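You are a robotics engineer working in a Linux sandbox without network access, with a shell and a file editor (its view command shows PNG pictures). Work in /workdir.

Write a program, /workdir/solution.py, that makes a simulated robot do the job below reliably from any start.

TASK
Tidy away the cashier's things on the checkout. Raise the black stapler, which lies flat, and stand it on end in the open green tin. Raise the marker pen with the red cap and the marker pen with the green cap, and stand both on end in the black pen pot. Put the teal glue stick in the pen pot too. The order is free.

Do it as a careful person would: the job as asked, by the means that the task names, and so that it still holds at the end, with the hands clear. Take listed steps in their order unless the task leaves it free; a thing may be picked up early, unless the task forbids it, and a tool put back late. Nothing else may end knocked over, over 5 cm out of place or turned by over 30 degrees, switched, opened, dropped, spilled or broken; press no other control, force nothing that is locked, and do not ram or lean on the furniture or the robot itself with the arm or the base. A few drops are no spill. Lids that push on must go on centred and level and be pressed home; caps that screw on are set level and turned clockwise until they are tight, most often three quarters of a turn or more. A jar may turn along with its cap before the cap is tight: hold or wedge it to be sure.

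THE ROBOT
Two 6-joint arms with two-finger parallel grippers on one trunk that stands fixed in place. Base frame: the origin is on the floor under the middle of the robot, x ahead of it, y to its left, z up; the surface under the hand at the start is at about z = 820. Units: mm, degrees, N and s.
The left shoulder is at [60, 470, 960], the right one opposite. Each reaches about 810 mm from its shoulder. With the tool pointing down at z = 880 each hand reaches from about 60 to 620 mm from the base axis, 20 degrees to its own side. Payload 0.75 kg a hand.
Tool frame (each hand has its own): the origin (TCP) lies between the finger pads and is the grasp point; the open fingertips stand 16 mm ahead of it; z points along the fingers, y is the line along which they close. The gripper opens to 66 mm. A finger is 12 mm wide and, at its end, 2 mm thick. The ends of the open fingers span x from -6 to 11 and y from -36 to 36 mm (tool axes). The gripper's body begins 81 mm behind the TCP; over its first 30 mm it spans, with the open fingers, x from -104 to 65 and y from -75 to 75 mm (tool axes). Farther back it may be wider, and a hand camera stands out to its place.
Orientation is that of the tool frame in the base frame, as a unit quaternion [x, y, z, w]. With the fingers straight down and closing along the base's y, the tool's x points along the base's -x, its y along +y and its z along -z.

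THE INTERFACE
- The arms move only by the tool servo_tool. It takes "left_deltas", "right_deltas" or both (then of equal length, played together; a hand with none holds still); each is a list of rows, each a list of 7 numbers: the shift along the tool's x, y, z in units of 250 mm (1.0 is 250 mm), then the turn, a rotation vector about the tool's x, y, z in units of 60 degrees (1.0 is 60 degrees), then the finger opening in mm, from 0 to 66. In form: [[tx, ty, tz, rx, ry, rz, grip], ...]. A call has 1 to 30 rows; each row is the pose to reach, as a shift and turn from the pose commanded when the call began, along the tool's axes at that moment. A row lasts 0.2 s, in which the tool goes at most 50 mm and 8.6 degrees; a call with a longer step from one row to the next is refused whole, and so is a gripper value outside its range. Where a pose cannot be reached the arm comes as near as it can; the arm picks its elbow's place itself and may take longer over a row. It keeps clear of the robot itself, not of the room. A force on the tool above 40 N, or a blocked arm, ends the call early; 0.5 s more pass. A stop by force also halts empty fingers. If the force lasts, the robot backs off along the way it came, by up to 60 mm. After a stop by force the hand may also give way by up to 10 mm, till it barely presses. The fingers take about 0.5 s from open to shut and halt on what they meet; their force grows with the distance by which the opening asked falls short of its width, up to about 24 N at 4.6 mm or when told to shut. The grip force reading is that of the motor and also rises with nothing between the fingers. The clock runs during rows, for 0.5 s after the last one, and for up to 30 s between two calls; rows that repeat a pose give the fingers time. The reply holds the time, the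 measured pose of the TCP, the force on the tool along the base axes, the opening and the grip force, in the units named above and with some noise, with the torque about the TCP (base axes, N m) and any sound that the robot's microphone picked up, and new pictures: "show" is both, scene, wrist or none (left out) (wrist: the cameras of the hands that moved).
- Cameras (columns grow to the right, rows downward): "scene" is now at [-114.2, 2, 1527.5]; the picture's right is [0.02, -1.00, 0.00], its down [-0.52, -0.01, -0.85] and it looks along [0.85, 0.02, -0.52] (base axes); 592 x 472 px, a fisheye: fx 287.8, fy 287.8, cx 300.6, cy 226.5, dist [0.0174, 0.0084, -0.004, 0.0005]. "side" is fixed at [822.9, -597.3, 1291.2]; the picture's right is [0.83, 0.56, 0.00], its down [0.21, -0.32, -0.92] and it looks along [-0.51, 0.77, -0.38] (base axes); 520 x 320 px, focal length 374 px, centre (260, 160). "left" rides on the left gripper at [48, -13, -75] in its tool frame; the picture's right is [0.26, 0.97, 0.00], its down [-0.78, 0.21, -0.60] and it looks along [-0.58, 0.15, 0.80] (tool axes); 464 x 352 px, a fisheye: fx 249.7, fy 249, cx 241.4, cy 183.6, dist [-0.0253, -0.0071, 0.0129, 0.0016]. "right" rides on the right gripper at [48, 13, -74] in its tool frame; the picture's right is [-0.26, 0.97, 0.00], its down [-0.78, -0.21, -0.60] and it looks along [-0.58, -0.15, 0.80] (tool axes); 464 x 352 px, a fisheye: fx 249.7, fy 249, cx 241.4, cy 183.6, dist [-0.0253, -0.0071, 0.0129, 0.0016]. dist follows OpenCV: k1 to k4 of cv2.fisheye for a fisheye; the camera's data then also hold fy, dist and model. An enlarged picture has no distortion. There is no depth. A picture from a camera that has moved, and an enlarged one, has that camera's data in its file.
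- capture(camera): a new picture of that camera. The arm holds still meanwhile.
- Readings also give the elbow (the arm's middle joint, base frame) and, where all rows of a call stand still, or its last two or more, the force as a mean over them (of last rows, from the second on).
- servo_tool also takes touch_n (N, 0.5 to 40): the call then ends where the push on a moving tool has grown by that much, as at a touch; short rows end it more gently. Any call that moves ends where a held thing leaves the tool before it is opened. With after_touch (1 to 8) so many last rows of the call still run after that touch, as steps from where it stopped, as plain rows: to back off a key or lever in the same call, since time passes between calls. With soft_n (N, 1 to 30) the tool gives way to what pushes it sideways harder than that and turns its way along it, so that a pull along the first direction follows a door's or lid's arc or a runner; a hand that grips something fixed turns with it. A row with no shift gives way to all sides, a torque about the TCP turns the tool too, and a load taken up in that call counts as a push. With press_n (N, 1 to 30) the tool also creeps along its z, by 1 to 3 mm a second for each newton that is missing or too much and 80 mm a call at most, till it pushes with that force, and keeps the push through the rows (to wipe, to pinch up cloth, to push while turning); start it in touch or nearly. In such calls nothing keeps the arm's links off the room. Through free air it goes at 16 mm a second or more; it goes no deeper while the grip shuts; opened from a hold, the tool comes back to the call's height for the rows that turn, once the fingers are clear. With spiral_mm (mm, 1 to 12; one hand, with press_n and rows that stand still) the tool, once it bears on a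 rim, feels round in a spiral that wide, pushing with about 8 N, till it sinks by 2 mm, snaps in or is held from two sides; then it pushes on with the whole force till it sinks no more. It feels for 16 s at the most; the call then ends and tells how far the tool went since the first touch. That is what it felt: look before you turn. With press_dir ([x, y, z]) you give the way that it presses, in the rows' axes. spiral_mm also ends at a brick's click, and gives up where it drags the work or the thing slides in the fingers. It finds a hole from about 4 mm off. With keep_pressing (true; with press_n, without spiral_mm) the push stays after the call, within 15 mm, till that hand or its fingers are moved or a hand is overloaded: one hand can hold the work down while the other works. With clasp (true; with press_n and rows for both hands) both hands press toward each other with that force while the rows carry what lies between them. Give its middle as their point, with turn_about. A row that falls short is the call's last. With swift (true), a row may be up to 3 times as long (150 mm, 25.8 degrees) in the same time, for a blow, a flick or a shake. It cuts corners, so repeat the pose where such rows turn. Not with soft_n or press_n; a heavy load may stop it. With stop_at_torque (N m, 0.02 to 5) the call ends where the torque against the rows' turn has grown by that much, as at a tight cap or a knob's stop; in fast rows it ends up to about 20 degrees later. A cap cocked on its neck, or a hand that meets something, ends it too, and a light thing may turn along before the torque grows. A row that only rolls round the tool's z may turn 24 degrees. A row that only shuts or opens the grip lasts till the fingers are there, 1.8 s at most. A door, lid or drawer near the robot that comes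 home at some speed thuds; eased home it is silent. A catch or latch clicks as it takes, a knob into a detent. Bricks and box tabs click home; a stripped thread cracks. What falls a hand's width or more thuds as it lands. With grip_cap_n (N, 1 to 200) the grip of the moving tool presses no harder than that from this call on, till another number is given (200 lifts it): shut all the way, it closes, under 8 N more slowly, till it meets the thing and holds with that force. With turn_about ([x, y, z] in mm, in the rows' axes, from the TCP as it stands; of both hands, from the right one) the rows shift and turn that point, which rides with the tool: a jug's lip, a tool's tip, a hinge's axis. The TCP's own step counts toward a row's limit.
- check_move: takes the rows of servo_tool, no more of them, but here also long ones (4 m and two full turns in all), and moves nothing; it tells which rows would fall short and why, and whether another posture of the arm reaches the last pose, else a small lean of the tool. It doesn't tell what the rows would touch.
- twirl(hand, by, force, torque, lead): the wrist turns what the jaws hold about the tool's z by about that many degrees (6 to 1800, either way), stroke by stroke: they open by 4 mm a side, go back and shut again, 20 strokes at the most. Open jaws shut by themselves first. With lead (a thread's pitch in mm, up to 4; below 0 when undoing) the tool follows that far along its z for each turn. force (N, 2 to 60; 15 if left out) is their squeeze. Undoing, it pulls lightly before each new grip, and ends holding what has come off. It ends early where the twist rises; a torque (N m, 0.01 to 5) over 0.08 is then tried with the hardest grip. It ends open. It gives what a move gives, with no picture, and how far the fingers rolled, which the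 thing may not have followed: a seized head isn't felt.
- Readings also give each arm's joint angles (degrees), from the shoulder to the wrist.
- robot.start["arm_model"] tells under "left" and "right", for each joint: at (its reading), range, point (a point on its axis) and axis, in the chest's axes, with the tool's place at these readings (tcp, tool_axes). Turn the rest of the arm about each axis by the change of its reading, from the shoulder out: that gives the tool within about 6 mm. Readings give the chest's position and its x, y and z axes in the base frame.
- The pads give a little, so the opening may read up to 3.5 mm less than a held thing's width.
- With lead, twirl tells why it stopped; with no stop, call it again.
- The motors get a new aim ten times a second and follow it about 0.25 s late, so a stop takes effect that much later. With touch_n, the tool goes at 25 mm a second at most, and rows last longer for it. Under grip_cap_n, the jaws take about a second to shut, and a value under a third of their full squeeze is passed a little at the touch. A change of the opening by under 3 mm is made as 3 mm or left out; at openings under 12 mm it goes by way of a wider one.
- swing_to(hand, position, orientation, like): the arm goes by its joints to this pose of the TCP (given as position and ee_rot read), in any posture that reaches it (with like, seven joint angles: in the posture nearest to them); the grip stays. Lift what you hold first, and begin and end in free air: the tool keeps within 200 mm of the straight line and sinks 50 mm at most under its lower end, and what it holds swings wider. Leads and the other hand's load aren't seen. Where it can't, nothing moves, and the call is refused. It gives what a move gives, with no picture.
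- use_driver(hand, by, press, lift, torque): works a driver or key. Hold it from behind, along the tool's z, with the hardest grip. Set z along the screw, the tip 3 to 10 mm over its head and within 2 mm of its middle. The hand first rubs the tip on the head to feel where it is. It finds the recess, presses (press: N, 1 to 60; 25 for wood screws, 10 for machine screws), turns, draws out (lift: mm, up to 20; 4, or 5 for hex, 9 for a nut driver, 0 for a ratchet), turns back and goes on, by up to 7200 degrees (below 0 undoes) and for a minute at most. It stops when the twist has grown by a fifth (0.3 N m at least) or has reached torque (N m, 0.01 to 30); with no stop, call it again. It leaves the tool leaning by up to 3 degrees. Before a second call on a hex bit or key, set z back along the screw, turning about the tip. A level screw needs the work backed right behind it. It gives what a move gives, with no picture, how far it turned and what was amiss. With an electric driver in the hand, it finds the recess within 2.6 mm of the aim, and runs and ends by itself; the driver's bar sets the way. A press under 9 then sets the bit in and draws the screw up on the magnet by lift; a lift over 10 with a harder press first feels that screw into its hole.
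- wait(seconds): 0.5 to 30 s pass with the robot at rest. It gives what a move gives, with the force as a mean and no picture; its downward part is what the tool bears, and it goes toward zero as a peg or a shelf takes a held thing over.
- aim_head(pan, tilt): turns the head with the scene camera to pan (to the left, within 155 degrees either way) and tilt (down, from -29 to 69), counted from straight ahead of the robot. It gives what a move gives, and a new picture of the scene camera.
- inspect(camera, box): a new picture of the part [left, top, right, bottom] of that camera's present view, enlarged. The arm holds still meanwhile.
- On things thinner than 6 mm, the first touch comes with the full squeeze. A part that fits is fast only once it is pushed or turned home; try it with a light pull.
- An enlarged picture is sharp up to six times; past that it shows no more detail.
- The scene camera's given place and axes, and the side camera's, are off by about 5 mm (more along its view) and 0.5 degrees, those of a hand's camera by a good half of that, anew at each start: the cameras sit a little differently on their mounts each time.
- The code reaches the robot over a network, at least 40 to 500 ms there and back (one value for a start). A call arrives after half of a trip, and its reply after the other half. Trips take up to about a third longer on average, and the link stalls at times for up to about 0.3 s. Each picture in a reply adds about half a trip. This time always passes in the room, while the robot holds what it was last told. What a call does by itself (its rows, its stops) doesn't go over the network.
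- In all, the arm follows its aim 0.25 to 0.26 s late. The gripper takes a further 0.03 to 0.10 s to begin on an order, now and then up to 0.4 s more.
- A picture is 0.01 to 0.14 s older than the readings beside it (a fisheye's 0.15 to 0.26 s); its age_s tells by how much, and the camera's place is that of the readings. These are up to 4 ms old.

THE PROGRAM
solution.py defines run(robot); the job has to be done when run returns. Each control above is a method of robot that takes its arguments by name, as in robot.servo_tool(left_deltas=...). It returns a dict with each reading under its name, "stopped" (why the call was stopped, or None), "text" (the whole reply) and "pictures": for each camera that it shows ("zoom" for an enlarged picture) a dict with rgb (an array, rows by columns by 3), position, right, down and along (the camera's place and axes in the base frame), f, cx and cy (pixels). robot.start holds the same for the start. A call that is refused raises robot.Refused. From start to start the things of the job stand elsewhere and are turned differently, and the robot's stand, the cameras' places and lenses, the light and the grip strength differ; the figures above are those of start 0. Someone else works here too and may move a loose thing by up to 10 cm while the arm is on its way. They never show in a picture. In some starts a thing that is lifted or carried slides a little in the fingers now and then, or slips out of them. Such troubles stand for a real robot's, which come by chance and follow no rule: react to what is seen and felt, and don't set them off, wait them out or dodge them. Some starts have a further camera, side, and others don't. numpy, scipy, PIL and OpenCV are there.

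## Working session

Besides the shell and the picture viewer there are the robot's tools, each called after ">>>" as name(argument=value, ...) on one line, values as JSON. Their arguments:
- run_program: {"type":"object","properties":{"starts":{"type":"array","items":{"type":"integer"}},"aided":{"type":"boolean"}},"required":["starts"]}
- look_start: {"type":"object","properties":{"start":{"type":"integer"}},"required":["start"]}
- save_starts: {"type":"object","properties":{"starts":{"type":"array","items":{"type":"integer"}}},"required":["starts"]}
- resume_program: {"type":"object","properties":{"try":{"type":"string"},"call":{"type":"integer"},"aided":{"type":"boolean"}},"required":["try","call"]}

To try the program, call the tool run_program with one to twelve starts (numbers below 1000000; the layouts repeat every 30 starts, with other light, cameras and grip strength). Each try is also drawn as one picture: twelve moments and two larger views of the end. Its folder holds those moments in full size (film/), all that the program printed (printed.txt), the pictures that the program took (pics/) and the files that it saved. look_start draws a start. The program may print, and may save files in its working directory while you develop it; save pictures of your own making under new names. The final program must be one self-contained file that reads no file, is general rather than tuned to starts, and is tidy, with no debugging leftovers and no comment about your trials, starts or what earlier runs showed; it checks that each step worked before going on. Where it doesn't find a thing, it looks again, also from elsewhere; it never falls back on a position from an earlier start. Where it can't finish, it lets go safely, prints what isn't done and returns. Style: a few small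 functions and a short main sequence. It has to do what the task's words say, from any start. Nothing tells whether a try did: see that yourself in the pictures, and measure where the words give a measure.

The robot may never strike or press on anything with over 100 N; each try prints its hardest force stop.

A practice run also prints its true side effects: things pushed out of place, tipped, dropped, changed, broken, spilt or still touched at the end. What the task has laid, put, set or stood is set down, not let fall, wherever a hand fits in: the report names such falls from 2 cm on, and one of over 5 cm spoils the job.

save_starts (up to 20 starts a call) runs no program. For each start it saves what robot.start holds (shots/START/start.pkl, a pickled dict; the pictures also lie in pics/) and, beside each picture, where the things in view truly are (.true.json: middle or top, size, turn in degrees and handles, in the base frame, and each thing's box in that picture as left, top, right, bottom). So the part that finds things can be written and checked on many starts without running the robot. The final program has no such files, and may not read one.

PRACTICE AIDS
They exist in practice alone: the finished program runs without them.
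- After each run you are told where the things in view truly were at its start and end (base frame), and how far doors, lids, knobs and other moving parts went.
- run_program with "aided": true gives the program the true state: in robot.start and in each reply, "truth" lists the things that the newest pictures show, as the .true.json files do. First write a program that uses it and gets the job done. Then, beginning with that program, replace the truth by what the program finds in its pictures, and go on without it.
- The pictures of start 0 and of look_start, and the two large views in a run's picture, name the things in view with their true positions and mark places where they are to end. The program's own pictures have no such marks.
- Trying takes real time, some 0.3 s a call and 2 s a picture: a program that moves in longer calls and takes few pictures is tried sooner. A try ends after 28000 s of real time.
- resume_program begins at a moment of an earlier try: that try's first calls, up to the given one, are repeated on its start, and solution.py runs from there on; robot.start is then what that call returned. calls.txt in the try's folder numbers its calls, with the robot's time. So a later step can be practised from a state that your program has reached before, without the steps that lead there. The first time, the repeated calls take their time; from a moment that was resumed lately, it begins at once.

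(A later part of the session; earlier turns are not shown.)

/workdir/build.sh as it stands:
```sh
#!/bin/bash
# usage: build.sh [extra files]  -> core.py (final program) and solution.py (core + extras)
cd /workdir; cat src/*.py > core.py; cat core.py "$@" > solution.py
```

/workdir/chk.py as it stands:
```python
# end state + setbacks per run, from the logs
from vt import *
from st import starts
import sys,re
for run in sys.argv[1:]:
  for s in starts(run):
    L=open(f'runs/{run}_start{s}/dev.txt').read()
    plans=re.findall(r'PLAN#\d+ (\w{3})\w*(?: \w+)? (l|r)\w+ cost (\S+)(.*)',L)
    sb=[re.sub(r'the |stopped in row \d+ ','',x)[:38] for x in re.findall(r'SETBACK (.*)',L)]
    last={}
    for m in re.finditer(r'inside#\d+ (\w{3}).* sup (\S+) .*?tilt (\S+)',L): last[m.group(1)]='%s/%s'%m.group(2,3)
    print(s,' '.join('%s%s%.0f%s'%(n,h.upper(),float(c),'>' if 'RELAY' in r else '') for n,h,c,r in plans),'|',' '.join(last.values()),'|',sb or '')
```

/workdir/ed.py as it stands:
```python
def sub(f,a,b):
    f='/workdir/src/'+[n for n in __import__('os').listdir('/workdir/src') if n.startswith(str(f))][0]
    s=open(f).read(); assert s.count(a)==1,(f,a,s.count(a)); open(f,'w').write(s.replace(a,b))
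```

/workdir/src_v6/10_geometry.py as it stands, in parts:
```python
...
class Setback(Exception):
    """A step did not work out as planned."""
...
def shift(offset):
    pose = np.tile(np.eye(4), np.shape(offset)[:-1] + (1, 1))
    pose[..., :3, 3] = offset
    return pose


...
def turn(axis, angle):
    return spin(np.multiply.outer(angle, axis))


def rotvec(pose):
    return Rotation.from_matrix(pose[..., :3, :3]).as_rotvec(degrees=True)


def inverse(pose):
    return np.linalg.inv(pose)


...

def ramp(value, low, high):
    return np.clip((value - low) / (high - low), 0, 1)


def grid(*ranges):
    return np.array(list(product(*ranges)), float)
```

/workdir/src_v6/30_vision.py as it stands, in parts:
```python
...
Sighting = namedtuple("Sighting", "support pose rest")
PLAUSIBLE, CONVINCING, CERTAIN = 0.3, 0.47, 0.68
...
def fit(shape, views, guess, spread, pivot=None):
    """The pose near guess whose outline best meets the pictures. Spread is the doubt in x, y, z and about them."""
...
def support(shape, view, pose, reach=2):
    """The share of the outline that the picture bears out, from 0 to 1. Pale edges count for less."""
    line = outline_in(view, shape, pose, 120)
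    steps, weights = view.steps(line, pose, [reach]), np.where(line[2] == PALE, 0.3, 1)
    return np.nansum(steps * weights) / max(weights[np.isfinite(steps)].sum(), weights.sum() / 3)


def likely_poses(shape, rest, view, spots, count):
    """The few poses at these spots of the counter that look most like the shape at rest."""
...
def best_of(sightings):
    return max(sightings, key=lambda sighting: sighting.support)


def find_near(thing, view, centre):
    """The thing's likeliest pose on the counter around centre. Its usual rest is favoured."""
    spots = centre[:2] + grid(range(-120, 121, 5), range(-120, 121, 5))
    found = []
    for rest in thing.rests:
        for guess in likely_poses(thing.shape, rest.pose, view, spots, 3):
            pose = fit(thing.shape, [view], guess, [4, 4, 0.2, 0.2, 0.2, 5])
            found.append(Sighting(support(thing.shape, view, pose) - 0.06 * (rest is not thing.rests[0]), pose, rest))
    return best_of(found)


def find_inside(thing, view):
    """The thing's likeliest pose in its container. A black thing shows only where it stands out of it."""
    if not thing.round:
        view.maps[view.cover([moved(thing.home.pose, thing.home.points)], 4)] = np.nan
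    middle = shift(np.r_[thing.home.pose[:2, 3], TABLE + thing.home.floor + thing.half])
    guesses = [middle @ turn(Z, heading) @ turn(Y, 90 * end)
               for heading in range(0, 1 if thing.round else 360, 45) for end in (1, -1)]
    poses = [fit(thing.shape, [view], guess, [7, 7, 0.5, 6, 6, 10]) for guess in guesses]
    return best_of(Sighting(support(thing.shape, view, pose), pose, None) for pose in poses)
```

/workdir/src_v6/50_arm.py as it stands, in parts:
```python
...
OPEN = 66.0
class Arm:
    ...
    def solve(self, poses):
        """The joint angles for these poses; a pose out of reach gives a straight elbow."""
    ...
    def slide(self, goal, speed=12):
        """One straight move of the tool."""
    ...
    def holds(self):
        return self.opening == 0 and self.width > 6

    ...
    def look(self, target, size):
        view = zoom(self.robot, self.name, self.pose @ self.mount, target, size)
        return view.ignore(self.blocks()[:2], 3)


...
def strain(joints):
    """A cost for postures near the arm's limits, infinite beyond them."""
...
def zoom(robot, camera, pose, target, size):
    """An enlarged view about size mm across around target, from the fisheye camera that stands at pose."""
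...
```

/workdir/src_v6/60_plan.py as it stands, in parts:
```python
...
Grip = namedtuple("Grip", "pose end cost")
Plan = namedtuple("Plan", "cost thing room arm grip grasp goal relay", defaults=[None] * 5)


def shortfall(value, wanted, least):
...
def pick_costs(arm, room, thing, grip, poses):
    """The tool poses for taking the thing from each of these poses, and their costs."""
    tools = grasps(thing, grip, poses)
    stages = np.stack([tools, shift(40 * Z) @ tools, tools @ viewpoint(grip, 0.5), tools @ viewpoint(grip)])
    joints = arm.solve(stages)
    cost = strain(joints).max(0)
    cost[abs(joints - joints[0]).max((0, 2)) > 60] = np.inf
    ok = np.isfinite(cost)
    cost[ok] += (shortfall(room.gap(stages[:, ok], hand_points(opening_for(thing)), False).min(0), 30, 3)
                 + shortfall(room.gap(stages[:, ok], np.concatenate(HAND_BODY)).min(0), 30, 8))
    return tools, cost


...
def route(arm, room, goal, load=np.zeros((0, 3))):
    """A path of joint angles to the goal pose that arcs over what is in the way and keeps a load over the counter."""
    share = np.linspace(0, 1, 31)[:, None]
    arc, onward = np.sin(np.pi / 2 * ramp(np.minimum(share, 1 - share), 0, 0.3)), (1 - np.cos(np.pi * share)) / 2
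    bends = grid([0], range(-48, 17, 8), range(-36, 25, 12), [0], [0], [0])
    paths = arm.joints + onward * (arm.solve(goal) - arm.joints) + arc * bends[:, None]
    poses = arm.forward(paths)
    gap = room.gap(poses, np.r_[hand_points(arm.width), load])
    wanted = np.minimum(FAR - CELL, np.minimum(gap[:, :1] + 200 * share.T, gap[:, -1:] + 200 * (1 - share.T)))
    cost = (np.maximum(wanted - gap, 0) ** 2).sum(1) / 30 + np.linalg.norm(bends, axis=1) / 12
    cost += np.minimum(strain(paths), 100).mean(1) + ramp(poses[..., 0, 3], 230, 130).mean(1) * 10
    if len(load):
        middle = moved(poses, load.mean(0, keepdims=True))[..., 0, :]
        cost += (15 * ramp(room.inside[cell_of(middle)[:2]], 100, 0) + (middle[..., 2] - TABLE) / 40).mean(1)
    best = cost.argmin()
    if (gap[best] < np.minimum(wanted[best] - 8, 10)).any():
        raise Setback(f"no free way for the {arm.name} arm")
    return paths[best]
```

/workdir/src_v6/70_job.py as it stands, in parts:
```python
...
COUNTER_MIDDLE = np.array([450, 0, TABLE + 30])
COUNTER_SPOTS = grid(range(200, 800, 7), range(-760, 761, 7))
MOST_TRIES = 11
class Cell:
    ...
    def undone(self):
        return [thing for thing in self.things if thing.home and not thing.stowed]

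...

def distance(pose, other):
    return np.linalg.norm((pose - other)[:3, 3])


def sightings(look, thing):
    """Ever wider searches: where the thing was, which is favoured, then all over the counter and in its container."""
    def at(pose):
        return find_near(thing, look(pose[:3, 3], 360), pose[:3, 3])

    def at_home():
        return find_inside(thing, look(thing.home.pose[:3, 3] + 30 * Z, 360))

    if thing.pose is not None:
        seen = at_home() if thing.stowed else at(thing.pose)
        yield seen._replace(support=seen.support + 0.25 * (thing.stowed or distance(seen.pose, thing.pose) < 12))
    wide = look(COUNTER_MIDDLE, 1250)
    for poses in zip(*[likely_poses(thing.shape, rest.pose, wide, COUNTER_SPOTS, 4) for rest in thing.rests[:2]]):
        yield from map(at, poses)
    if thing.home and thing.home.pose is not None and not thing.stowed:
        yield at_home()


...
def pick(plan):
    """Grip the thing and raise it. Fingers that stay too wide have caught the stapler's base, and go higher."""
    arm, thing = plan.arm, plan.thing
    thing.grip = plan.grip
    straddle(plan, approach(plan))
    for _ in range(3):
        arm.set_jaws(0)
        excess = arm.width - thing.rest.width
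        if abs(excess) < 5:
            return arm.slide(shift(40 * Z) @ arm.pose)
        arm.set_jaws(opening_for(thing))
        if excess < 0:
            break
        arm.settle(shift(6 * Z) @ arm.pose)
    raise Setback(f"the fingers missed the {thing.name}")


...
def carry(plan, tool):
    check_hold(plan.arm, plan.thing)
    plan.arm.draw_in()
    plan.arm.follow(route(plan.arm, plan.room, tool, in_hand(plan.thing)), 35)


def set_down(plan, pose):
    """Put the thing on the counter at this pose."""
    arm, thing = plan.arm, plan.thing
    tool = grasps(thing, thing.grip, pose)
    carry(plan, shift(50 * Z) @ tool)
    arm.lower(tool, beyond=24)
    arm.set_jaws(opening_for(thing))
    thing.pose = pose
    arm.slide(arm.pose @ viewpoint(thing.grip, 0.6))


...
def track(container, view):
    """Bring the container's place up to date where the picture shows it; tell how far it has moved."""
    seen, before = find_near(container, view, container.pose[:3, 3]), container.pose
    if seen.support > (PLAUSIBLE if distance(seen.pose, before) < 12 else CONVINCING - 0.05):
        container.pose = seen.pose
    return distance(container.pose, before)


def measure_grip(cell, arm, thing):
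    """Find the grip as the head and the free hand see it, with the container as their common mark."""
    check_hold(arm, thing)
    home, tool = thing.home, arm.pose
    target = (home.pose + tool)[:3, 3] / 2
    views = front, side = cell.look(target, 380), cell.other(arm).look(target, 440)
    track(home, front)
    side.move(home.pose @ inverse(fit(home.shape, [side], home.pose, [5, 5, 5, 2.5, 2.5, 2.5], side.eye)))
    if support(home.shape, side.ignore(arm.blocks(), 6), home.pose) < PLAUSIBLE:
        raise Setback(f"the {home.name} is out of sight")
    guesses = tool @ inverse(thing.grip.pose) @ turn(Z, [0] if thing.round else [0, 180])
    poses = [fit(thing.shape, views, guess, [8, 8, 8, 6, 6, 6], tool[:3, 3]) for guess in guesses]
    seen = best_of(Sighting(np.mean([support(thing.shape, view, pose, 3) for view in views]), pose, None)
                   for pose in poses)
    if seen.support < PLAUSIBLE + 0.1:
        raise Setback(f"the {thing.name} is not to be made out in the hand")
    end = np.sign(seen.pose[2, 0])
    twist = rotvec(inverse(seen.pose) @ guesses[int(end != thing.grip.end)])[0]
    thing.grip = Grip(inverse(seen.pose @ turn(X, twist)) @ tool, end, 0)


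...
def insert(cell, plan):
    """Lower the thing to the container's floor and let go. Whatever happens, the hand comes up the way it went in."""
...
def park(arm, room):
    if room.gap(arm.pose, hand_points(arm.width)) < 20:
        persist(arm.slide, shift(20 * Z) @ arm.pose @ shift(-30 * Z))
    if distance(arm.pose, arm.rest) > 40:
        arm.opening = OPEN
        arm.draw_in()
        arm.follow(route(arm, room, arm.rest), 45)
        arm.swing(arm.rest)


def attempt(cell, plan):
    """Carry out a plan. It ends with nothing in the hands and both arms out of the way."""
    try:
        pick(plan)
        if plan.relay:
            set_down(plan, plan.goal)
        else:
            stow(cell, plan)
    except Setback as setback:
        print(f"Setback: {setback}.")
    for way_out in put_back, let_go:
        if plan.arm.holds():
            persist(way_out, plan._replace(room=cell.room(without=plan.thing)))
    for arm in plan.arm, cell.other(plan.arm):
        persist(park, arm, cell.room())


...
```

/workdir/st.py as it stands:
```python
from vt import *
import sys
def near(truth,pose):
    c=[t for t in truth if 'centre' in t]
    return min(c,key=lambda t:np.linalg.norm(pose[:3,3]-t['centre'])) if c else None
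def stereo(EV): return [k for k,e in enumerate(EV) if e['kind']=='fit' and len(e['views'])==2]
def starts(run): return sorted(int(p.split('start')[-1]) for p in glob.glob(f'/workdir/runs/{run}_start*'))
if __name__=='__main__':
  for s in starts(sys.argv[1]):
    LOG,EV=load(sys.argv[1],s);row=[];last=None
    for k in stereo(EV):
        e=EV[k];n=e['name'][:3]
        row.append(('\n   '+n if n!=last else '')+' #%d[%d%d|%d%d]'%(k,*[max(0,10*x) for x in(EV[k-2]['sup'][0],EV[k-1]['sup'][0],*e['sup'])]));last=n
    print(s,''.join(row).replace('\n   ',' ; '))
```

```bash
cd /workdir && cat > /tmp/e1.py <<'EOF'
import sys; sys.path.insert(0,'/workdir')
from ed import sub
sub(30,'''def find_near(thing, view, centre):
    """The thing's likeliest pose on the counter around centre. Its usual rest is favoured."""
    spots = centre[:2] + grid(range(-120, 121, 5), range(-120, 121, 5))
    found = []
    for rest in thing.rests:
        for guess in likely_poses(thing.shape, rest.pose, view, spots, 3):
            pose = fit(thing.shape, [view], guess, [4, 4, 0.2, 0.2, 0.2, 5])
            found.append(Sighting(support(thing.shape, view, pose) - 0.06 * (rest is not thing.rests[0]), pose, rest))
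    return best_of(found)
''','''def sight(thing, view, guess, rest):
    """The thing as it rests on the counter close to guess. Its usual rest is favoured."""
    pose = fit(thing.shape, [view], guess, [4, 4, 0.2, 0.2, 0.2, 5])
    return Sighting(support(thing.shape, view, pose) - 0.06 * (rest is not thing.rests[0]), pose, rest)


def find_near(thing, view, centre):
    """The thing's likeliest pose on the counter around centre."""
    spots = centre[:2] + grid(range(-120, 121, 5), range(-120, 121, 5))
    return best_of(sight(thing, view, guess, rest)
                   for rest in thing.rests for guess in likely_poses(thing.shape, rest.pose, view, spots, 3))


def find_again(thing, view):
    """The thing's likeliest pose around its last one, where it takes less to convince. Hands may hide a container."""
    found = [find_near(thing, view, thing.pose[:3, 3])]
    if not thing.home:
        found.append(sight(thing, view, thing.pose, thing.rest))
    return best_of(seen._replace(support=seen.support + 0.25 * (distance(seen.pose, thing.pose) < 12)) for seen in found)
''')
sub(30,'''    return best_of(Sighting(support(thing.shape, view, pose), pose, None) for pose in poses)
''','''    return best_of(Sighting(support(thing.shape, view, pose) - 0.1 * (not thing.round), pose, None) for pose in poses)
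''')
sub(70,'''def distance(pose, other):
    return np.linalg.norm((pose - other)[:3, 3])


''','')
sub(10,'''def ramp(''','''def distance(pose, other):
    return np.linalg.norm((pose - other)[:3, 3])


def ramp(''')
sub(70,'''    """Ever wider searches: where the thing was, which is favoured, then all over the counter and in its container."""
    def at(pose):
        return find_near(thing, look(pose[:3, 3], 360), pose[:3, 3])

    def at_home():
        return find_inside(thing, look(thing.home.pose[:3, 3] + 30 * Z, 360))

    if thing.pose is not None:
        seen = at_home() if thing.stowed else at(thing.pose)
        yield seen._replace(support=seen.support + 0.25 * (thing.stowed or distance(seen.pose, thing.pose) < 12))
    wide = look(COUNTER_MIDDLE, 1250)
    for poses in zip(*[likely_poses(thing.shape, rest.pose, wide, COUNTER_SPOTS, 4) for rest in thing.rests[:2]]):
        yield from map(at, poses)
''','''    """Ever wider searches: where the thing was, which is favoured, then all over the counter and in its container."""
    def at_home():
        seen = find_inside(thing, look(thing.home.pose[:3, 3] + 30 * Z, 360))
        return seen._replace(support=seen.support + 0.25 * thing.stowed)

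    if thing.pose is not None:
        yield at_home() if thing.stowed else find_again(thing, look(thing.pose[:3, 3], 360))
    wide = look(COUNTER_MIDDLE, 1250)
    for poses in zip(*[likely_poses(thing.shape, rest.pose, wide, COUNTER_SPOTS, 4) for rest in thing.rests[:2]]):
        for pose in poses:
            yield find_near(thing, look(pose[:3, 3], 360), pose[:3, 3])
''')
sub(70,'''    seen, before = find_near(container, view, container.pose[:3, 3]), container.pose
    if seen.support > (PLAUSIBLE if distance(seen.pose, before) < 12 else CONVINCING - 0.05):
''','''    seen, before = find_again(container, view), container.pose
    if seen.support > CONVINCING + 0.05:
''')
sub(70,'''    seen = best_of(Sighting(np.mean([support(thing.shape, view, pose, 3) for view in views]), pose, None)
                   for pose in poses)
    if seen.support < PLAUSIBLE + 0.1:
        raise Setback(f"the {thing.name} is not to be made out in the hand")
    end = np.sign(seen.pose[2, 0])
    twist = rotvec(inverse(seen.pose) @ guesses[int(end != thing.grip.end)])[0]
    thing.grip = Grip(inverse(seen.pose @ turn(X, twist)) @ tool, end, 0)
''','''    supports = np.array([[support(thing.shape, view, pose, 3) for view in views] for pose in poses])
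    best = supports.sum(1).argmax()
    if supports[best].mean() < PLAUSIBLE + 0.1 or supports[best].min() < PLAUSIBLE - 0.1:
        raise Setback(f"the {thing.name} is not to be made out in the hand")
    end = np.sign(poses[best][2, 0])
    twist = rotvec(inverse(poses[best]) @ guesses[int(end != thing.grip.end)])[0]
    thing.grip = Grip(inverse(poses[best] @ turn(X, twist)) @ tool, end, 0)
''')
sub(60,'''    share = np.linspace(0, 1, 31)[:, None]
    arc,''','''    if np.isinf(strain(arm.solve(goal))):
        raise Setback(f"the {arm.name} hand cannot reach")
    share = np.linspace(0, 1, 31)[:, None]
    arc,''')
sub(60,'''Plan = namedtuple("Plan", "cost thing room arm grip grasp goal relay", defaults=[None] * 5)
''','''Plan = namedtuple("Plan", "cost thing room arm grip grasp goal relay", defaults=[None] * 5)
LIFT = shift(45 * Z)
''')
sub(60,"shift(40 * Z) @ tools","LIFT @ tools")
sub(70,"arm.slide(shift(40 * Z) @ arm.pose)","arm.slide(LIFT @ arm.pose)")
sub(70,"carry(plan, shift(50 * Z) @ tool)","carry(plan, LIFT @ tool)")
sub(70,"        arm.opening = OPEN\n","        arm.opening = 0 if arm.holds() else OPEN\n")
sub(70,"for way_out in put_back, let_go:","for way_out in put_back, put_back, let_go:")
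EOF
python3 /tmp/e1.py && awk 'length>120{print FILENAME": "FNR}' src/*.py
```

```text
src/30_vision.py: 164
```

```bash
cd /workdir && cat > /tmp/e2.py <<'EOF'
import sys; sys.path.insert(0,'/workdir')
from ed import sub
sub(30,'''    return best_of(seen._replace(support=seen.support + 0.25 * (distance(seen.pose, thing.pose) < 12)) for seen in found)
''','''    return best_of(favour(seen, distance(seen.pose, thing.pose) < 12) for seen in found)
''')
sub(30,'''def sight(thing''','''def favour(seen, expected):
    """What was expected takes less to convince."""
    return seen._replace(support=seen.support + 0.25 * expected)


def sight(thing''')
sub(30,'''"""The thing's likeliest pose around its last one, where it takes less to convince. Hands may hide a container."""''','''"""The thing's likeliest pose around its last one. A container, often half hidden, is also tried right there."""''')
sub(70,'''        seen = find_inside(thing, look(thing.home.pose[:3, 3] + 30 * Z, 360))
        return seen._replace(support=seen.support + 0.25 * thing.stowed)
''','''        return favour(find_inside(thing, look(thing.home.pose[:3, 3] + 30 * Z, 360)), thing.stowed)
''')
sub(70,'''    def look(self, target, size):
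        view = zoom(self.robot, "scene"''','''    def waiting(self):
        """What is worth another try, as long as both hands are free."""
        free = not any(arm.holds() for arm in self.arms)
        return [thing for thing in self.undone() if free and thing.tries < MOST_TRIES]

    def look(self, target, size):
        view = zoom(self.robot, "scene"''')
sub(70,"    while waiting := [thing for thing in cell.undone() if thing.tries < MOST_TRIES]:\n","    while waiting := cell.waiting():\n")
EOF
python3 /tmp/e2.py && awk 'length>120{print FILENAME": "FNR}' src/*.py; ./build.sh devwrap.py && python3 -c "import solution" && echo ok
```

```text
ok
```

>>> run_program(starts=[102,162,172,163,176,150,153,167,168,154,158,178], aided=true)

```text
start 102: the program ran to its end; ended at 422 s after 248 calls; force stops 0; side effects: none; picture: runs/024_start102/film.png
truly, at the start (base frame, mm): stapler middle [359.0, 62.0, 836.0], turned 24.0 degrees; marker pen middle [414.0, 280.0, 829.0], turned 109.0 degrees; pot of pens top [329.0, -69.0, 824.0], turned 31.0 degrees; marker pen middle [449.0, -145.0, 829.0], turned 63.0 degrees; glue stick middle [380.0, -377.0, 868.0], turned 154.0 degrees; stapler arm middle [360.0, 63.0, 861.0], turned to -0.0 degrees (shut 0.0, open 9.0); pen pot middle [329.0, -69.0, 869.0], turned 31.0 degrees; pepper sauce bottle middle [590.0, -373.0, 902.0], turned -95.0 degrees
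truly, at the end (base frame, mm): stapler middle [651.0, -59.0, 926.0], turned -60.0 degrees; grounds tin top [655.0, -75.0, 824.0], turned -129.0 degrees; marker pen middle [312.0, -75.0, 892.0], turned -144.0 degrees; pot of pens top [332.0, -69.0, 824.0], turned 33.0 degrees; marker pen middle [345.0, -89.0, 892.0], turned 117.0 degrees; glue stick middle [328.0, -47.0, 872.0], turned -180.0 degrees; food tin middle [519.0, -618.0, 875.0], turned -75.0 degrees; tea box middle [550.0, -490.0, 860.0], turned -83.0 degrees; pepper sauce bottle middle [590.0, -373.0, 902.0], turned -95.0 degrees; food tin middle [530.0, -719.0, 875.0], turned -95.0 degrees; snowman figure middle [681.0, 505.0, 987.0], turned -5.0 degrees
truly, parts that move: stapler arm turns from 0 (shut) to 9 (open) degrees: -0 at the start, -0 to 1.5 on the way, -0 at the end; checkout second drawer slides from 0 (shut) to 640 (open) mm: 0 at the start, 0 to 0 on the way, 0 at the end; checkout first door turns from 0 (shut) to 100 (open) degrees: 0 at the start, 0 to 0 on the way, 0 at the end

start 162: the program ran to its end; ended at 414 s after 245 calls; force stops 0; side effects: none; picture: runs/024_start162/film.png
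truly, at the start (base frame, mm): stapler middle [359.0, 62.0, 836.0], turned 24.0 degrees; marker pen middle [414.0, 280.0, 829.0], turned 109.0 degrees; pot of pens top [329.0, -69.0, 824.0], turned 31.0 degrees; marker pen middle [449.0, -145.0, 829.0], turned 63.0 degrees; glue stick middle [380.0, -377.0, 868.0], turned 154.0 degrees; stapler arm middle [360.0, 63.0, 861.0], turned to -0.0 degrees (shut 0.0, open 9.0); pen pot middle [329.0, -69.0, 869.0], turned 31.0 degrees; pepper sauce bottle middle [590.0, -373.0, 902.0], turned -95.0 degrees; tea box middle [550.0, -490.0, 860.0], turned -83.0 degrees; coffee tin middle [654.0, -76.0, 875.0], turned -130.0 degrees
truly, at the end (base frame, mm): stapler middle [659.0, -59.0, 927.0], turned -84.0 degrees; grounds tin top [655.0, -75.0, 824.0], turned -130.0 degrees; marker pen middle [303.0, -62.0, 891.0], turned -29.0 degrees; pot of pens top [323.0, -65.0, 824.0], turned 35.0 degrees; marker pen middle [311.0, -77.0, 891.0], turned 126.0 degrees; glue stick middle [324.0, -42.0, 872.0], turned 154.0 degrees; food tin middle [519.0, -618.0, 875.0], turned -75.0 degrees; tea box middle [550.0, -490.0, 860.0], turned -83.0 degrees; pepper sauce bottle middle [590.0, -373.0, 902.0], turned -95.0 degrees; food tin middle [530.0, -719.0, 875.0], turned -95.0 degrees; snowman figure middle [681.0, 505.0, 987.0], turned -5.0 degrees
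truly, parts that move: stapler arm turns from 0 (shut) to 9 (open) degrees: -0 at the start, -0 to 1.2 on the way, -0 at the end; checkout first door turns from 0 (shut) to 100 (open) degrees: 0 at the start, 0 to 0 on the way, 0 at the end; checkout second drawer slides from 0 (shut) to 640 (open) mm: 0 at the start, 0 to 0 on the way, 0 at the end

start 172: the program ran to its end; ended at 479 s after 291 calls; force stops 0; side effects: none; picture: runs/024_start172/film.png
truly, at the start (base frame, mm): stapler middle [411.0, 58.0, 836.0], turned 106.0 degrees; marker pen middle [574.0, 293.0, 829.0], turned 97.0 degrees; pot of pens top [447.0, -84.0, 824.0], turned 95.0 degrees; marker pen middle [631.0, -247.0, 829.0], turned 116.0 degrees; glue stick middle [467.0, -342.0, 868.0], turned 169.0 degrees; stapler arm middle [411.0, 60.0, 861.0], turned to -0.0 degrees (shut 0.0, open 9.0); pen pot middle [447.0, -84.0, 869.0], turned 95.0 degrees; coffee tin middle [609.0, -70.0, 875.0], turned 154.0 degrees; pepper sauce bottle middle [677.0, -401.0, 902.0], turned -96.0 degrees
truly, at the end (base frame, mm): stapler middle [611.0, -53.0, 926.0], turned -62.0 degrees; marker pen middle [458.0, -107.0, 891.0], turned 100.0 degrees; pot of pens top [451.0, -87.0, 824.0], turned 94.0 degrees; marker pen middle [437.0, -83.0, 891.0], turned 144.0 degrees; glue stick middle [467.0, -73.0, 872.0], turned 178.0 degrees
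truly, parts that move: stapler arm turns from 0 (shut) to 9 (open) degrees: -0 at the start, -0 to -0 on the way, -0 at the end; checkout first door turns from 0 (shut) to 100 (open) degrees: 0 at the start, 0 to 0 on the way, 0 at the end; checkout second drawer slides from 0 (shut) to 640 (open) mm: 0 at the start, 0 to 0 on the way, 0 at the end

start 163: the program ran to its end; ended at 344 s after 221 calls; force stops 0; side effects: none; picture: runs/024_start163/film.png
truly, at the start (base frame, mm): stapler middle [420.0, 57.0, 836.0], turned 18.0 degrees; grounds tin top [620.0, -121.0, 824.0], turned 22.0 degrees; marker pen middle [487.0, 221.0, 829.0], turned 36.0 degrees; pot of pens top [422.0, -67.0, 824.0], turned -67.0 degrees; marker pen middle [546.0, -272.0, 829.0], turned -78.0 degrees; glue stick middle [411.0, -235.0, 868.0], turned 33.0 degrees; stapler arm middle [421.0, 57.0, 861.0], turned to -0.0 degrees (shut 0.0, open 9.0); pen pot middle [422.0, -67.0, 869.0], turned -67.0 degrees; coffee tin middle [620.0, -121.0, 875.0], turned 22.0 degrees; pepper sauce bottle middle [612.0, -388.0, 902.0], turned -95.0 degrees
truly, at the end (base frame, mm): stapler middle [636.0, -107.0, 926.0], turned -155.0 degrees; grounds tin top [620.0, -121.0, 824.0], turned 22.0 degrees; marker pen middle [437.0, -83.0, 892.0], turned -25.0 degrees; pot of pens top [423.0, -68.0, 824.0], turned -67.0 degrees; marker pen middle [410.0, -66.0, 891.0], turned 134.0 degrees; glue stick middle [430.0, -46.0, 872.0], turned 37.0 degrees; tea box middle [572.0, -505.0, 860.0], turned -83.0 degrees; food tin middle [541.0, -633.0, 875.0], turned -75.0 degrees; pepper sauce bottle middle [612.0, -388.0, 902.0], turned -95.0 degrees
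truly, parts that move: stapler arm turns from 0 (shut) to 9 (open) degrees: -0 at the start, -0 to -0 on the way, -0 at the end; checkout second drawer slides from 0 (shut) to 640 (open) mm: 0 at the start, 0 to 0 on the way, 0 at the end; checkout first door turns from 0 (shut) to 100 (open) degrees: 0 at the start, 0 to 0 on the way, 0 at the end

start 176: the program ran to its end; ended at 424 s after 238 calls; force stops 0; side effects: none; picture: runs/024_start176/film.png
truly, at the start (base frame, mm): stapler middle [447.0, 30.0, 836.0], turned 145.0 degrees; grounds tin top [650.0, -197.0, 824.0], turned 104.0 degrees; marker pen middle [332.0, 201.0, 829.0], turned -176.0 degrees; pot of pens top [329.0, -122.0, 824.0], turned -158.0 degrees; marker pen middle [506.0, -163.0, 829.0], turned -154.0 degrees; glue stick middle [468.0, -353.0, 868.0], turned 75.0 degrees; pen pot middle [329.0, -122.0, 869.0], turned -158.0 degrees; snowman figure middle [621.0, 447.0, 987.0], turned -1.0 degrees; shoe polish jar middle [581.0, 330.0, 857.0], turned -1.0 degrees; stapler arm middle [445.0, 31.0, 861.0], turned to -0.0 degrees (shut 0.0, open 9.0); coffee tin middle [650.0, -197.0, 875.0], turned 104.0 degrees; pepper sauce bottle middle [593.0, -436.0, 902.0], turned -91.0 degrees
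truly, at the end (base frame, mm): stapler middle [653.0, -198.0, 925.0], turned -115.0 degrees; marker pen middle [345.0, -120.0, 892.0], turned -35.0 degrees; pot of pens top [331.0, -122.0, 824.0], turned -157.0 degrees; marker pen middle [325.0, -138.0, 891.0], turned 84.0 degrees; glue stick middle [315.0, -105.0, 872.0], turned 166.0 degrees; snowman figure middle [621.0, 447.0, 987.0], turned -1.0 degrees; pepper sauce bottle middle [593.0, -436.0, 902.0], turned -91.0 degrees; tea box middle [561.0, -555.0, 860.0], turned -79.0 degrees; food tin middle [539.0, -685.0, 875.0], turned -71.0 degrees; shoe polish jar middle [581.0, 330.0, 857.0], turned -1.0 degrees; pen pot middle [331.0, -122.0, 869.0], turned -157.0 degrees
truly, parts that move: stapler arm turns from 0 (shut) to 9 (open) degrees: -0 at the start, -0 to -0 on the way, -0 at the end; checkout first door turns from 0 (shut) to 100 (open) degrees: 0 at the start, 0 to 0 on the way, 0 at the end; checkout second drawer slides from 0 (shut) to 640 (open) mm: 0 at the start, 0 to 0 on the way, 0 at the end

start 150: the program ran to its end; ended at 351 s after 236 calls; force stops 0; side effects: none; picture: runs/024_start150/film.png
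truly, at the start (base frame, mm): stapler middle [484.0, 264.0, 836.0], turned 57.0 degrees; grounds tin top [590.0, 9.0, 824.0], turned -69.0 degrees; marker pen middle [370.0, 255.0, 829.0], turned -82.0 degrees; pot of pens top [436.0, -7.0, 824.0], turned 14.0 degrees; marker pen middle [591.0, -138.0, 829.0], turned -95.0 degrees; glue stick middle [432.0, -165.0, 868.0], turned -113.0 degrees; pen pot middle [436.0, -7.0, 869.0], turned 14.0 degrees; stapler arm middle [485.0, 265.0, 861.0], turned to -0.0 degrees (shut 0.0, open 9.0); coffee tin middle [590.0, 9.0, 875.0], turned -69.0 degrees
truly, at the end (base frame, mm): stapler middle [583.0, -6.0, 926.0], turned 38.0 degrees; grounds tin top [590.0, 9.0, 824.0], turned -69.0 degrees; marker pen middle [443.0, -11.0, 892.0], turned -138.0 degrees; pot of pens top [432.0, -2.0, 824.0], turned 17.0 degrees; marker pen middle [420.0, 1.0, 891.0], turned 77.0 degrees; glue stick middle [439.0, 21.0, 872.0], turned -116.0 degrees; snowman figure middle [628.0, 585.0, 987.0], turned 1.0 degrees; food tin middle [592.0, -549.0, 875.0], turned -69.0 degrees; shoe polish jar middle [593.0, 467.0, 857.0], turned 1.0 degrees; tea box middle [609.0, -418.0, 860.0], turned -77.0 degrees
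truly, parts that move: stapler arm turns from 0 (shut) to 9 (open) degrees: -0 at the start, -0 to -0 on the way, -0 at the end; checkout second drawer slides from 0 (shut) to 640 (open) mm: 0 at the start, 0 to 0 on the way, 0 at the end; checkout first door turns from 0 (shut) to 100 (open) degrees: 0 at the start, 0 to 0 on the way, 0 at the end
Setback: the fingers missed the stapler.

start 153: the program ran to its end; ended at 372 s after 260 calls; force stops 0; side effects: none; picture: runs/024_start153/film.png
truly, at the start (base frame, mm): stapler middle [465.0, 331.0, 836.0], turned 85.0 degrees; marker pen middle [315.0, 381.0, 829.0], turned -47.0 degrees; pot of pens top [381.0, -36.0, 824.0], turned 96.0 degrees; marker pen middle [525.0, -56.0, 829.0], turned -139.0 degrees; glue stick middle [580.0, -187.0, 868.0], turned -107.0 degrees; pen pot middle [381.0, -36.0, 869.0], turned 96.0 degrees; stapler arm middle [465.0, 332.0, 861.0], turned to -0.0 degrees (shut 0.0, open 9.0); coffee tin middle [567.0, 71.0, 875.0], turned 77.0 degrees
truly, at the end (base frame, mm): stapler middle [566.0, 72.0, 928.0], turned -94.0 degrees; marker pen middle [358.0, -35.0, 891.0], turned -80.0 degrees; pot of pens top [380.0, -36.0, 824.0], turned 95.0 degrees; marker pen middle [372.0, -53.0, 892.0], turned -32.0 degrees; glue stick middle [374.0, -18.0, 872.0], turned 42.0 degrees; snowman figure middle [603.0, 636.0, 987.0], turned 3.0 degrees; shoe polish jar middle [572.0, 516.0, 857.0], turned 3.0 degrees; food tin middle [609.0, -499.0, 875.0], turned -67.0 degrees
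truly, parts that move: stapler arm turns from 0 (shut) to 9 (open) degrees: -0 at the start, -0 to -0 on the way, -0 at the end; checkout second drawer slides from 0 (shut) to 640 (open) mm: 0 at the start, 0 to 0 on the way, 0 at the end; checkout first door turns from 0 (shut) to 100 (open) degrees: 0 at the start, 0 to 0 on the way, 0 at the end
Setback: stopped in row 7 (right hand): the held thing left the tool.
Setback: the red marker has slipped out.
Setback: the red marker has slipped out.

start 167: the program ran to its end; ended at 389 s after 213 calls; force stops 0; side effects: none; picture: runs/024_start167/film.png
truly, at the start (base frame, mm): stapler middle [331.0, 169.0, 836.0], turned 173.0 degrees; grounds tin top [630.0, 41.0, 824.0], turned -85.0 degrees; marker pen middle [370.0, 296.0, 829.0], turned 124.0 degrees; pot of pens top [383.0, 66.0, 824.0], turned -93.0 degrees; marker pen middle [458.0, -41.0, 829.0], turned 12.0 degrees; glue stick middle [414.0, -215.0, 868.0], turned 179.0 degrees; stapler arm middle [329.0, 169.0, 861.0], turned to -0.0 degrees (shut 0.0, open 9.0); pen pot middle [383.0, 66.0, 869.0], turned -93.0 degrees; pepper sauce bottle middle [577.0, -276.0, 902.0], turned -91.0 degrees; coffee tin middle [630.0, 41.0, 875.0], turned -85.0 degrees
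truly, at the end (base frame, mm): stapler middle [622.0, 29.0, 924.0], turned -170.0 degrees; grounds tin top [630.0, 41.0, 824.0], turned -85.0 degrees; marker pen middle [390.0, 57.0, 891.0], turned -40.0 degrees; pot of pens top [382.0, 66.0, 824.0], turned -93.0 degrees; marker pen middle [363.0, 63.0, 892.0], turned 141.0 degrees; glue stick middle [386.0, 89.0, 872.0], turned 178.0 degrees; food tin middle [523.0, -525.0, 875.0], turned -71.0 degrees; snowman figure middle [604.0, 607.0, 987.0], turned -1.0 degrees; tea box middle [545.0, -396.0, 860.0], turned -79.0 degrees; shoe polish jar middle [564.0, 489.0, 857.0], turned -1.0 degrees; food tin middle [542.0, -626.0, 875.0], turned -91.0 degrees; pepper sauce bottle middle [577.0, -276.0, 902.0], turned -91.0 degrees
truly, parts that move: stapler arm turns from 0 (shut) to 9 (open) degrees: -0 at the start, -0 to -0 on the way, -0 at the end; checkout first door turns from 0 (shut) to 100 (open) degrees: 0 at the start, 0 to 0 on the way, 0 at the end; checkout second drawer slides from 0 (shut) to 640 (open) mm: 0 at the start, 0 to 0 on the way, 0 at the end
Setback: the green marker is not where it was.

start 168: the program ran to its end; ended at 382 s after 208 calls; force stops 0; side effects: none; picture: runs/024_start168/film.png
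truly, at the start (base frame, mm): stapler middle [332.0, 85.0, 836.0], turned -139.0 degrees; marker pen middle [376.0, 322.0, 829.0], turned 23.0 degrees; pot of pens top [349.0, -139.0, 824.0], turned 0.0 degrees; marker pen middle [632.0, -180.0, 829.0], turned 13.0 degrees; glue stick middle [515.0, -192.0, 868.0], turned -170.0 degrees; pen pot middle [349.0, -139.0, 869.0], turned 0.0 degrees; stapler arm middle [330.0, 84.0, 861.0], turned to -0.0 degrees (shut 0.0, open 9.0); coffee tin middle [458.0, -59.0, 875.0], turned 88.0 degrees; pepper sauce bottle middle [606.0, -330.0, 902.0], turned -92.0 degrees; tea box middle [572.0, -449.0, 860.0], turned -80.0 degrees
truly, at the end (base frame, mm): stapler middle [460.0, -38.0, 924.0], turned 96.0 degrees; grounds tin top [458.0, -59.0, 824.0], turned 88.0 degrees; marker pen middle [323.0, -129.0, 891.0], turned -45.0 degrees; pot of pens top [342.0, -133.0, 824.0], turned 0.0 degrees; marker pen middle [339.0, -149.0, 891.0], turned 67.0 degrees; glue stick middle [341.0, -117.0, 872.0], turned -103.0 degrees; food tin middle [547.0, -578.0, 875.0], turned -72.0 degrees; tea box middle [572.0, -449.0, 860.0], turned -80.0 degrees; snowman figure middle [653.0, 552.0, 987.0], turned -2.0 degrees; pen pot middle [342.0, -133.0, 869.0], turned 0.0 degrees; pepper sauce bottle middle [606.0, -330.0, 902.0], turned -92.0 degrees; shoe polish jar middle [610.0, 436.0, 857.0], turned -2.0 degrees; food tin middle [563.0, -679.0, 875.0], turned -92.0 degrees
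truly, parts that move: stapler arm turns from 0 (shut) to 9 (open) degrees: -0 at the start, -0 to -0 on the way, -0 at the end; checkout second drawer slides from 0 (shut) to 640 (open) mm: 0 at the start, 0 to 0 on the way, 0 at the end; checkout first door turns from 0 (shut) to 100 (open) degrees: 0 at the start, 0 to 0 on the way, 0 at the end

start 154: the program ran to its end; ended at 329 s after 204 calls; force stops 0; side effects: none; picture: runs/024_start154/film.png
truly, at the start (base frame, mm): stapler middle [405.0, 280.0, 836.0], turned 112.0 degrees; marker pen middle [302.0, 301.0, 829.0], turned -73.0 degrees; pot of pens top [395.0, 83.0, 824.0], turned -79.0 degrees; marker pen middle [497.0, -49.0, 829.0], turned 6.0 degrees; glue stick middle [454.0, -144.0, 868.0], turned 97.0 degrees; stapler arm middle [404.0, 281.0, 861.0], turned to -0.0 degrees (shut 0.0, open 9.0); pen pot middle [395.0, 83.0, 869.0], turned -79.0 degrees; food tin middle [580.0, -453.0, 875.0], turned -68.0 degrees; food tin middle [604.0, -552.0, 875.0], turned -87.0 degrees; coffee tin middle [631.0, 86.0, 875.0], turned -58.0 degrees; tea box middle [594.0, -322.0, 860.0], turned -75.0 degrees
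truly, at the end (base frame, mm): stapler middle [626.0, 78.0, 925.0], turned 173.0 degrees; marker pen middle [373.0, 84.0, 892.0], turned -145.0 degrees; pot of pens top [394.0, 83.0, 824.0], turned -79.0 degrees; marker pen middle [393.0, 58.0, 892.0], turned 87.0 degrees; glue stick middle [398.0, 101.0, 872.0], turned 105.0 degrees; food tin middle [580.0, -453.0, 875.0], turned -68.0 degrees; shoe polish jar middle [559.0, 562.0, 857.0], turned 3.0 degrees; snowman figure middle [592.0, 682.0, 987.0], turned 3.0 degrees; food tin middle [604.0, -552.0, 875.0], turned -87.0 degrees
truly, parts that move: stapler arm turns from 0 (shut) to 9 (open) degrees: -0 at the start, -0 to -0 on the way, -0 at the end; checkout first door turns from 0 (shut) to 100 (open) degrees: 0 at the start, 0 to 0 on the way, 0 at the end; checkout second drawer slides from 0 (shut) to 640 (open) mm: 0 at the start, 0 to 0 on the way, 0 at the end

start 158: the program ran to its end; ended at 423 s after 261 calls; force stops 0; side effects: none; picture: runs/024_start158/film.png
truly, at the start (base frame, mm): stapler middle [380.0, 66.0, 836.0], turned -3.0 degrees; grounds tin top [555.0, -4.0, 824.0], turned -4.0 degrees; marker pen middle [323.0, 329.0, 829.0], turned -118.0 degrees; pot of pens top [338.0, -139.0, 824.0], turned 175.0 degrees; marker pen middle [634.0, -152.0, 829.0], turned 117.0 degrees; glue stick middle [496.0, -286.0, 868.0], turned -74.0 degrees; pen pot middle [338.0, -139.0, 869.0], turned 175.0 degrees; stapler arm middle [382.0, 65.0, 861.0], turned to -0.0 degrees (shut 0.0, open 9.0); coffee tin middle [555.0, -4.0, 875.0], turned -4.0 degrees; pepper sauce bottle middle [641.0, -290.0, 902.0], turned -89.0 degrees
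truly, at the end (base frame, mm): stapler middle [552.0, -9.0, 926.0], turned -41.0 degrees; grounds tin top [555.0, -4.0, 824.0], turned -4.0 degrees; marker pen middle [343.0, -132.0, 891.0], turned -119.0 degrees; pot of pens top [336.0, -141.0, 824.0], turned 176.0 degrees; marker pen middle [331.0, -155.0, 891.0], turned -120.0 degrees; glue stick middle [319.0, -124.0, 872.0], turned 114.0 degrees; snowman figure middle [632.0, 594.0, 987.0], turned 1.0 degrees; food tin middle [596.0, -540.0, 875.0], turned -69.0 degrees; shoe polish jar middle [597.0, 475.0, 857.0], turned 1.0 degrees; pen pot middle [336.0, -141.0, 869.0], turned 176.0 degrees; tea box middle [613.0, -410.0, 860.0], turned -77.0 degrees
truly, parts that move: stapler arm turns from 0 (shut) to 9 (open) degrees: -0 at the start, -0 to -0 on the way, -0 at the end; checkout second drawer slides from 0 (shut) to 640 (open) mm: 0 at the start, 0 to 0 on the way, 0 at the end; checkout first door turns from 0 (shut) to 100 (open) degrees: 0 at the start, 0 to 0 on the way, 0 at the end
Setback: the stapler is not where it was.
Setback: the fingers missed the red marker.

start 178: the program ran to its end; ended at 345 s after 238 calls; force stops 0; side effects: none; picture: runs/024_start178/film.png
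truly, at the start (base frame, mm): stapler middle [332.0, -76.0, 836.0], turned 103.0 degrees; grounds tin top [658.0, -256.0, 824.0], turned -173.0 degrees; marker pen middle [376.0, 83.0, 829.0], turned -74.0 degrees; pot of pens top [453.0, -295.0, 824.0], turned -124.0 degrees; marker pen middle [511.0, -485.0, 829.0], turned 84.0 degrees; glue stick middle [430.0, -496.0, 868.0], turned -5.0 degrees; pen pot middle [453.0, -295.0, 869.0], turned -124.0 degrees; stapler arm middle [331.0, -75.0, 861.0], turned to -0.0 degrees (shut 0.0, open 9.0)
truly, at the end (base frame, mm): stapler middle [653.0, -247.0, 925.0], turned -168.0 degrees; grounds tin top [657.0, -256.0, 824.0], turned -173.0 degrees; marker pen middle [473.0, -295.0, 892.0], turned 56.0 degrees; pot of pens top [452.0, -294.0, 824.0], turned -123.0 degrees; marker pen middle [433.0, -297.0, 891.0], turned 140.0 degrees; glue stick middle [442.0, -278.0, 872.0], turned 49.0 degrees; pen pot middle [452.0, -294.0, 869.0], turned -123.0 degrees; pepper sauce bottle middle [608.0, -557.0, 902.0], turned -96.0 degrees
truly, parts that move: stapler arm turns from 0 (shut) to 9 (open) degrees: -0 at the start, -0 to -0 on the way, -0 at the end; checkout first door turns from 0 (shut) to 100 (open) degrees: 0 at the start, 0 to 0 on the way, 0 at the end; checkout second drawer slides from 0 (shut) to 640 (open) mm: 0 at the start, 0 to 0 on the way, 0 at the end
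Setback: the stapler is not where it was.
```

```bash
cd /workdir && cp -r src src_v7 && python3 chk.py 024
```

```text
102 staR44> gluR2 staR40> staR13 redR2 greL2 | 0.63/0 0.70/87 0.39/99 0.68/90 | 
150 staL5 staL6 gluR6 redR15 greL2 | 0.64/88 0.64/0 0.68/90 0.64/90 | ['fingers missed stapler']
153 staL1 gluR13 redR7 redR5 greL1 | 0.49/90 0.60/94 0.63/0 0.69/90 | ['(right hand): held thing left tool', 'red marker has slipped out', 'red marker has slipped out']
154 staL4 gluR10 redR2 greL2 | 0.53/94 0.57/0 0.67/97 0.70/90 | 
158 staL4 staL4 gluR4 redR34 redR32 greL2 | 0.60/92 0.79/0 0.58/90 0.53/90 | ['stapler is not where it was', 'fingers missed red marker']
162 staL25> staR16 gluR3 redR2 greL6 | 0.69/87 0.67/0 0.60/90 0.72/90 | 
163 staR11 gluR4 redR6 greL13 | 0.79/83 0.71/0 0.68/90 0.51/90 | 
167 staL7 gluR9 redR5 greL2 greL3 | 0.55/93 0.74/0 0.72/90 0.47/90 | ['green marker is not where it was']
168 staR0 gluR3 redR3 greL9 | 0.69/86 0.62/0 0.61/90 0.75/90 | 
172 staL19> staR10 gluR4 redR7 greL17> greR6 | 0.77/87 0.57/0 0.79/90 0.72/90 | 
176 staL11> staR2 gluR2 redR2 greL1 | 0.76/96 0.76/0 0.72/90 0.59/90 | 
178 staR2 staR2 gluR3 redR6 greR8 | 0.60/77 0.66/94 0.66/0 0.59/90 | ['stapler is not where it was']
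```

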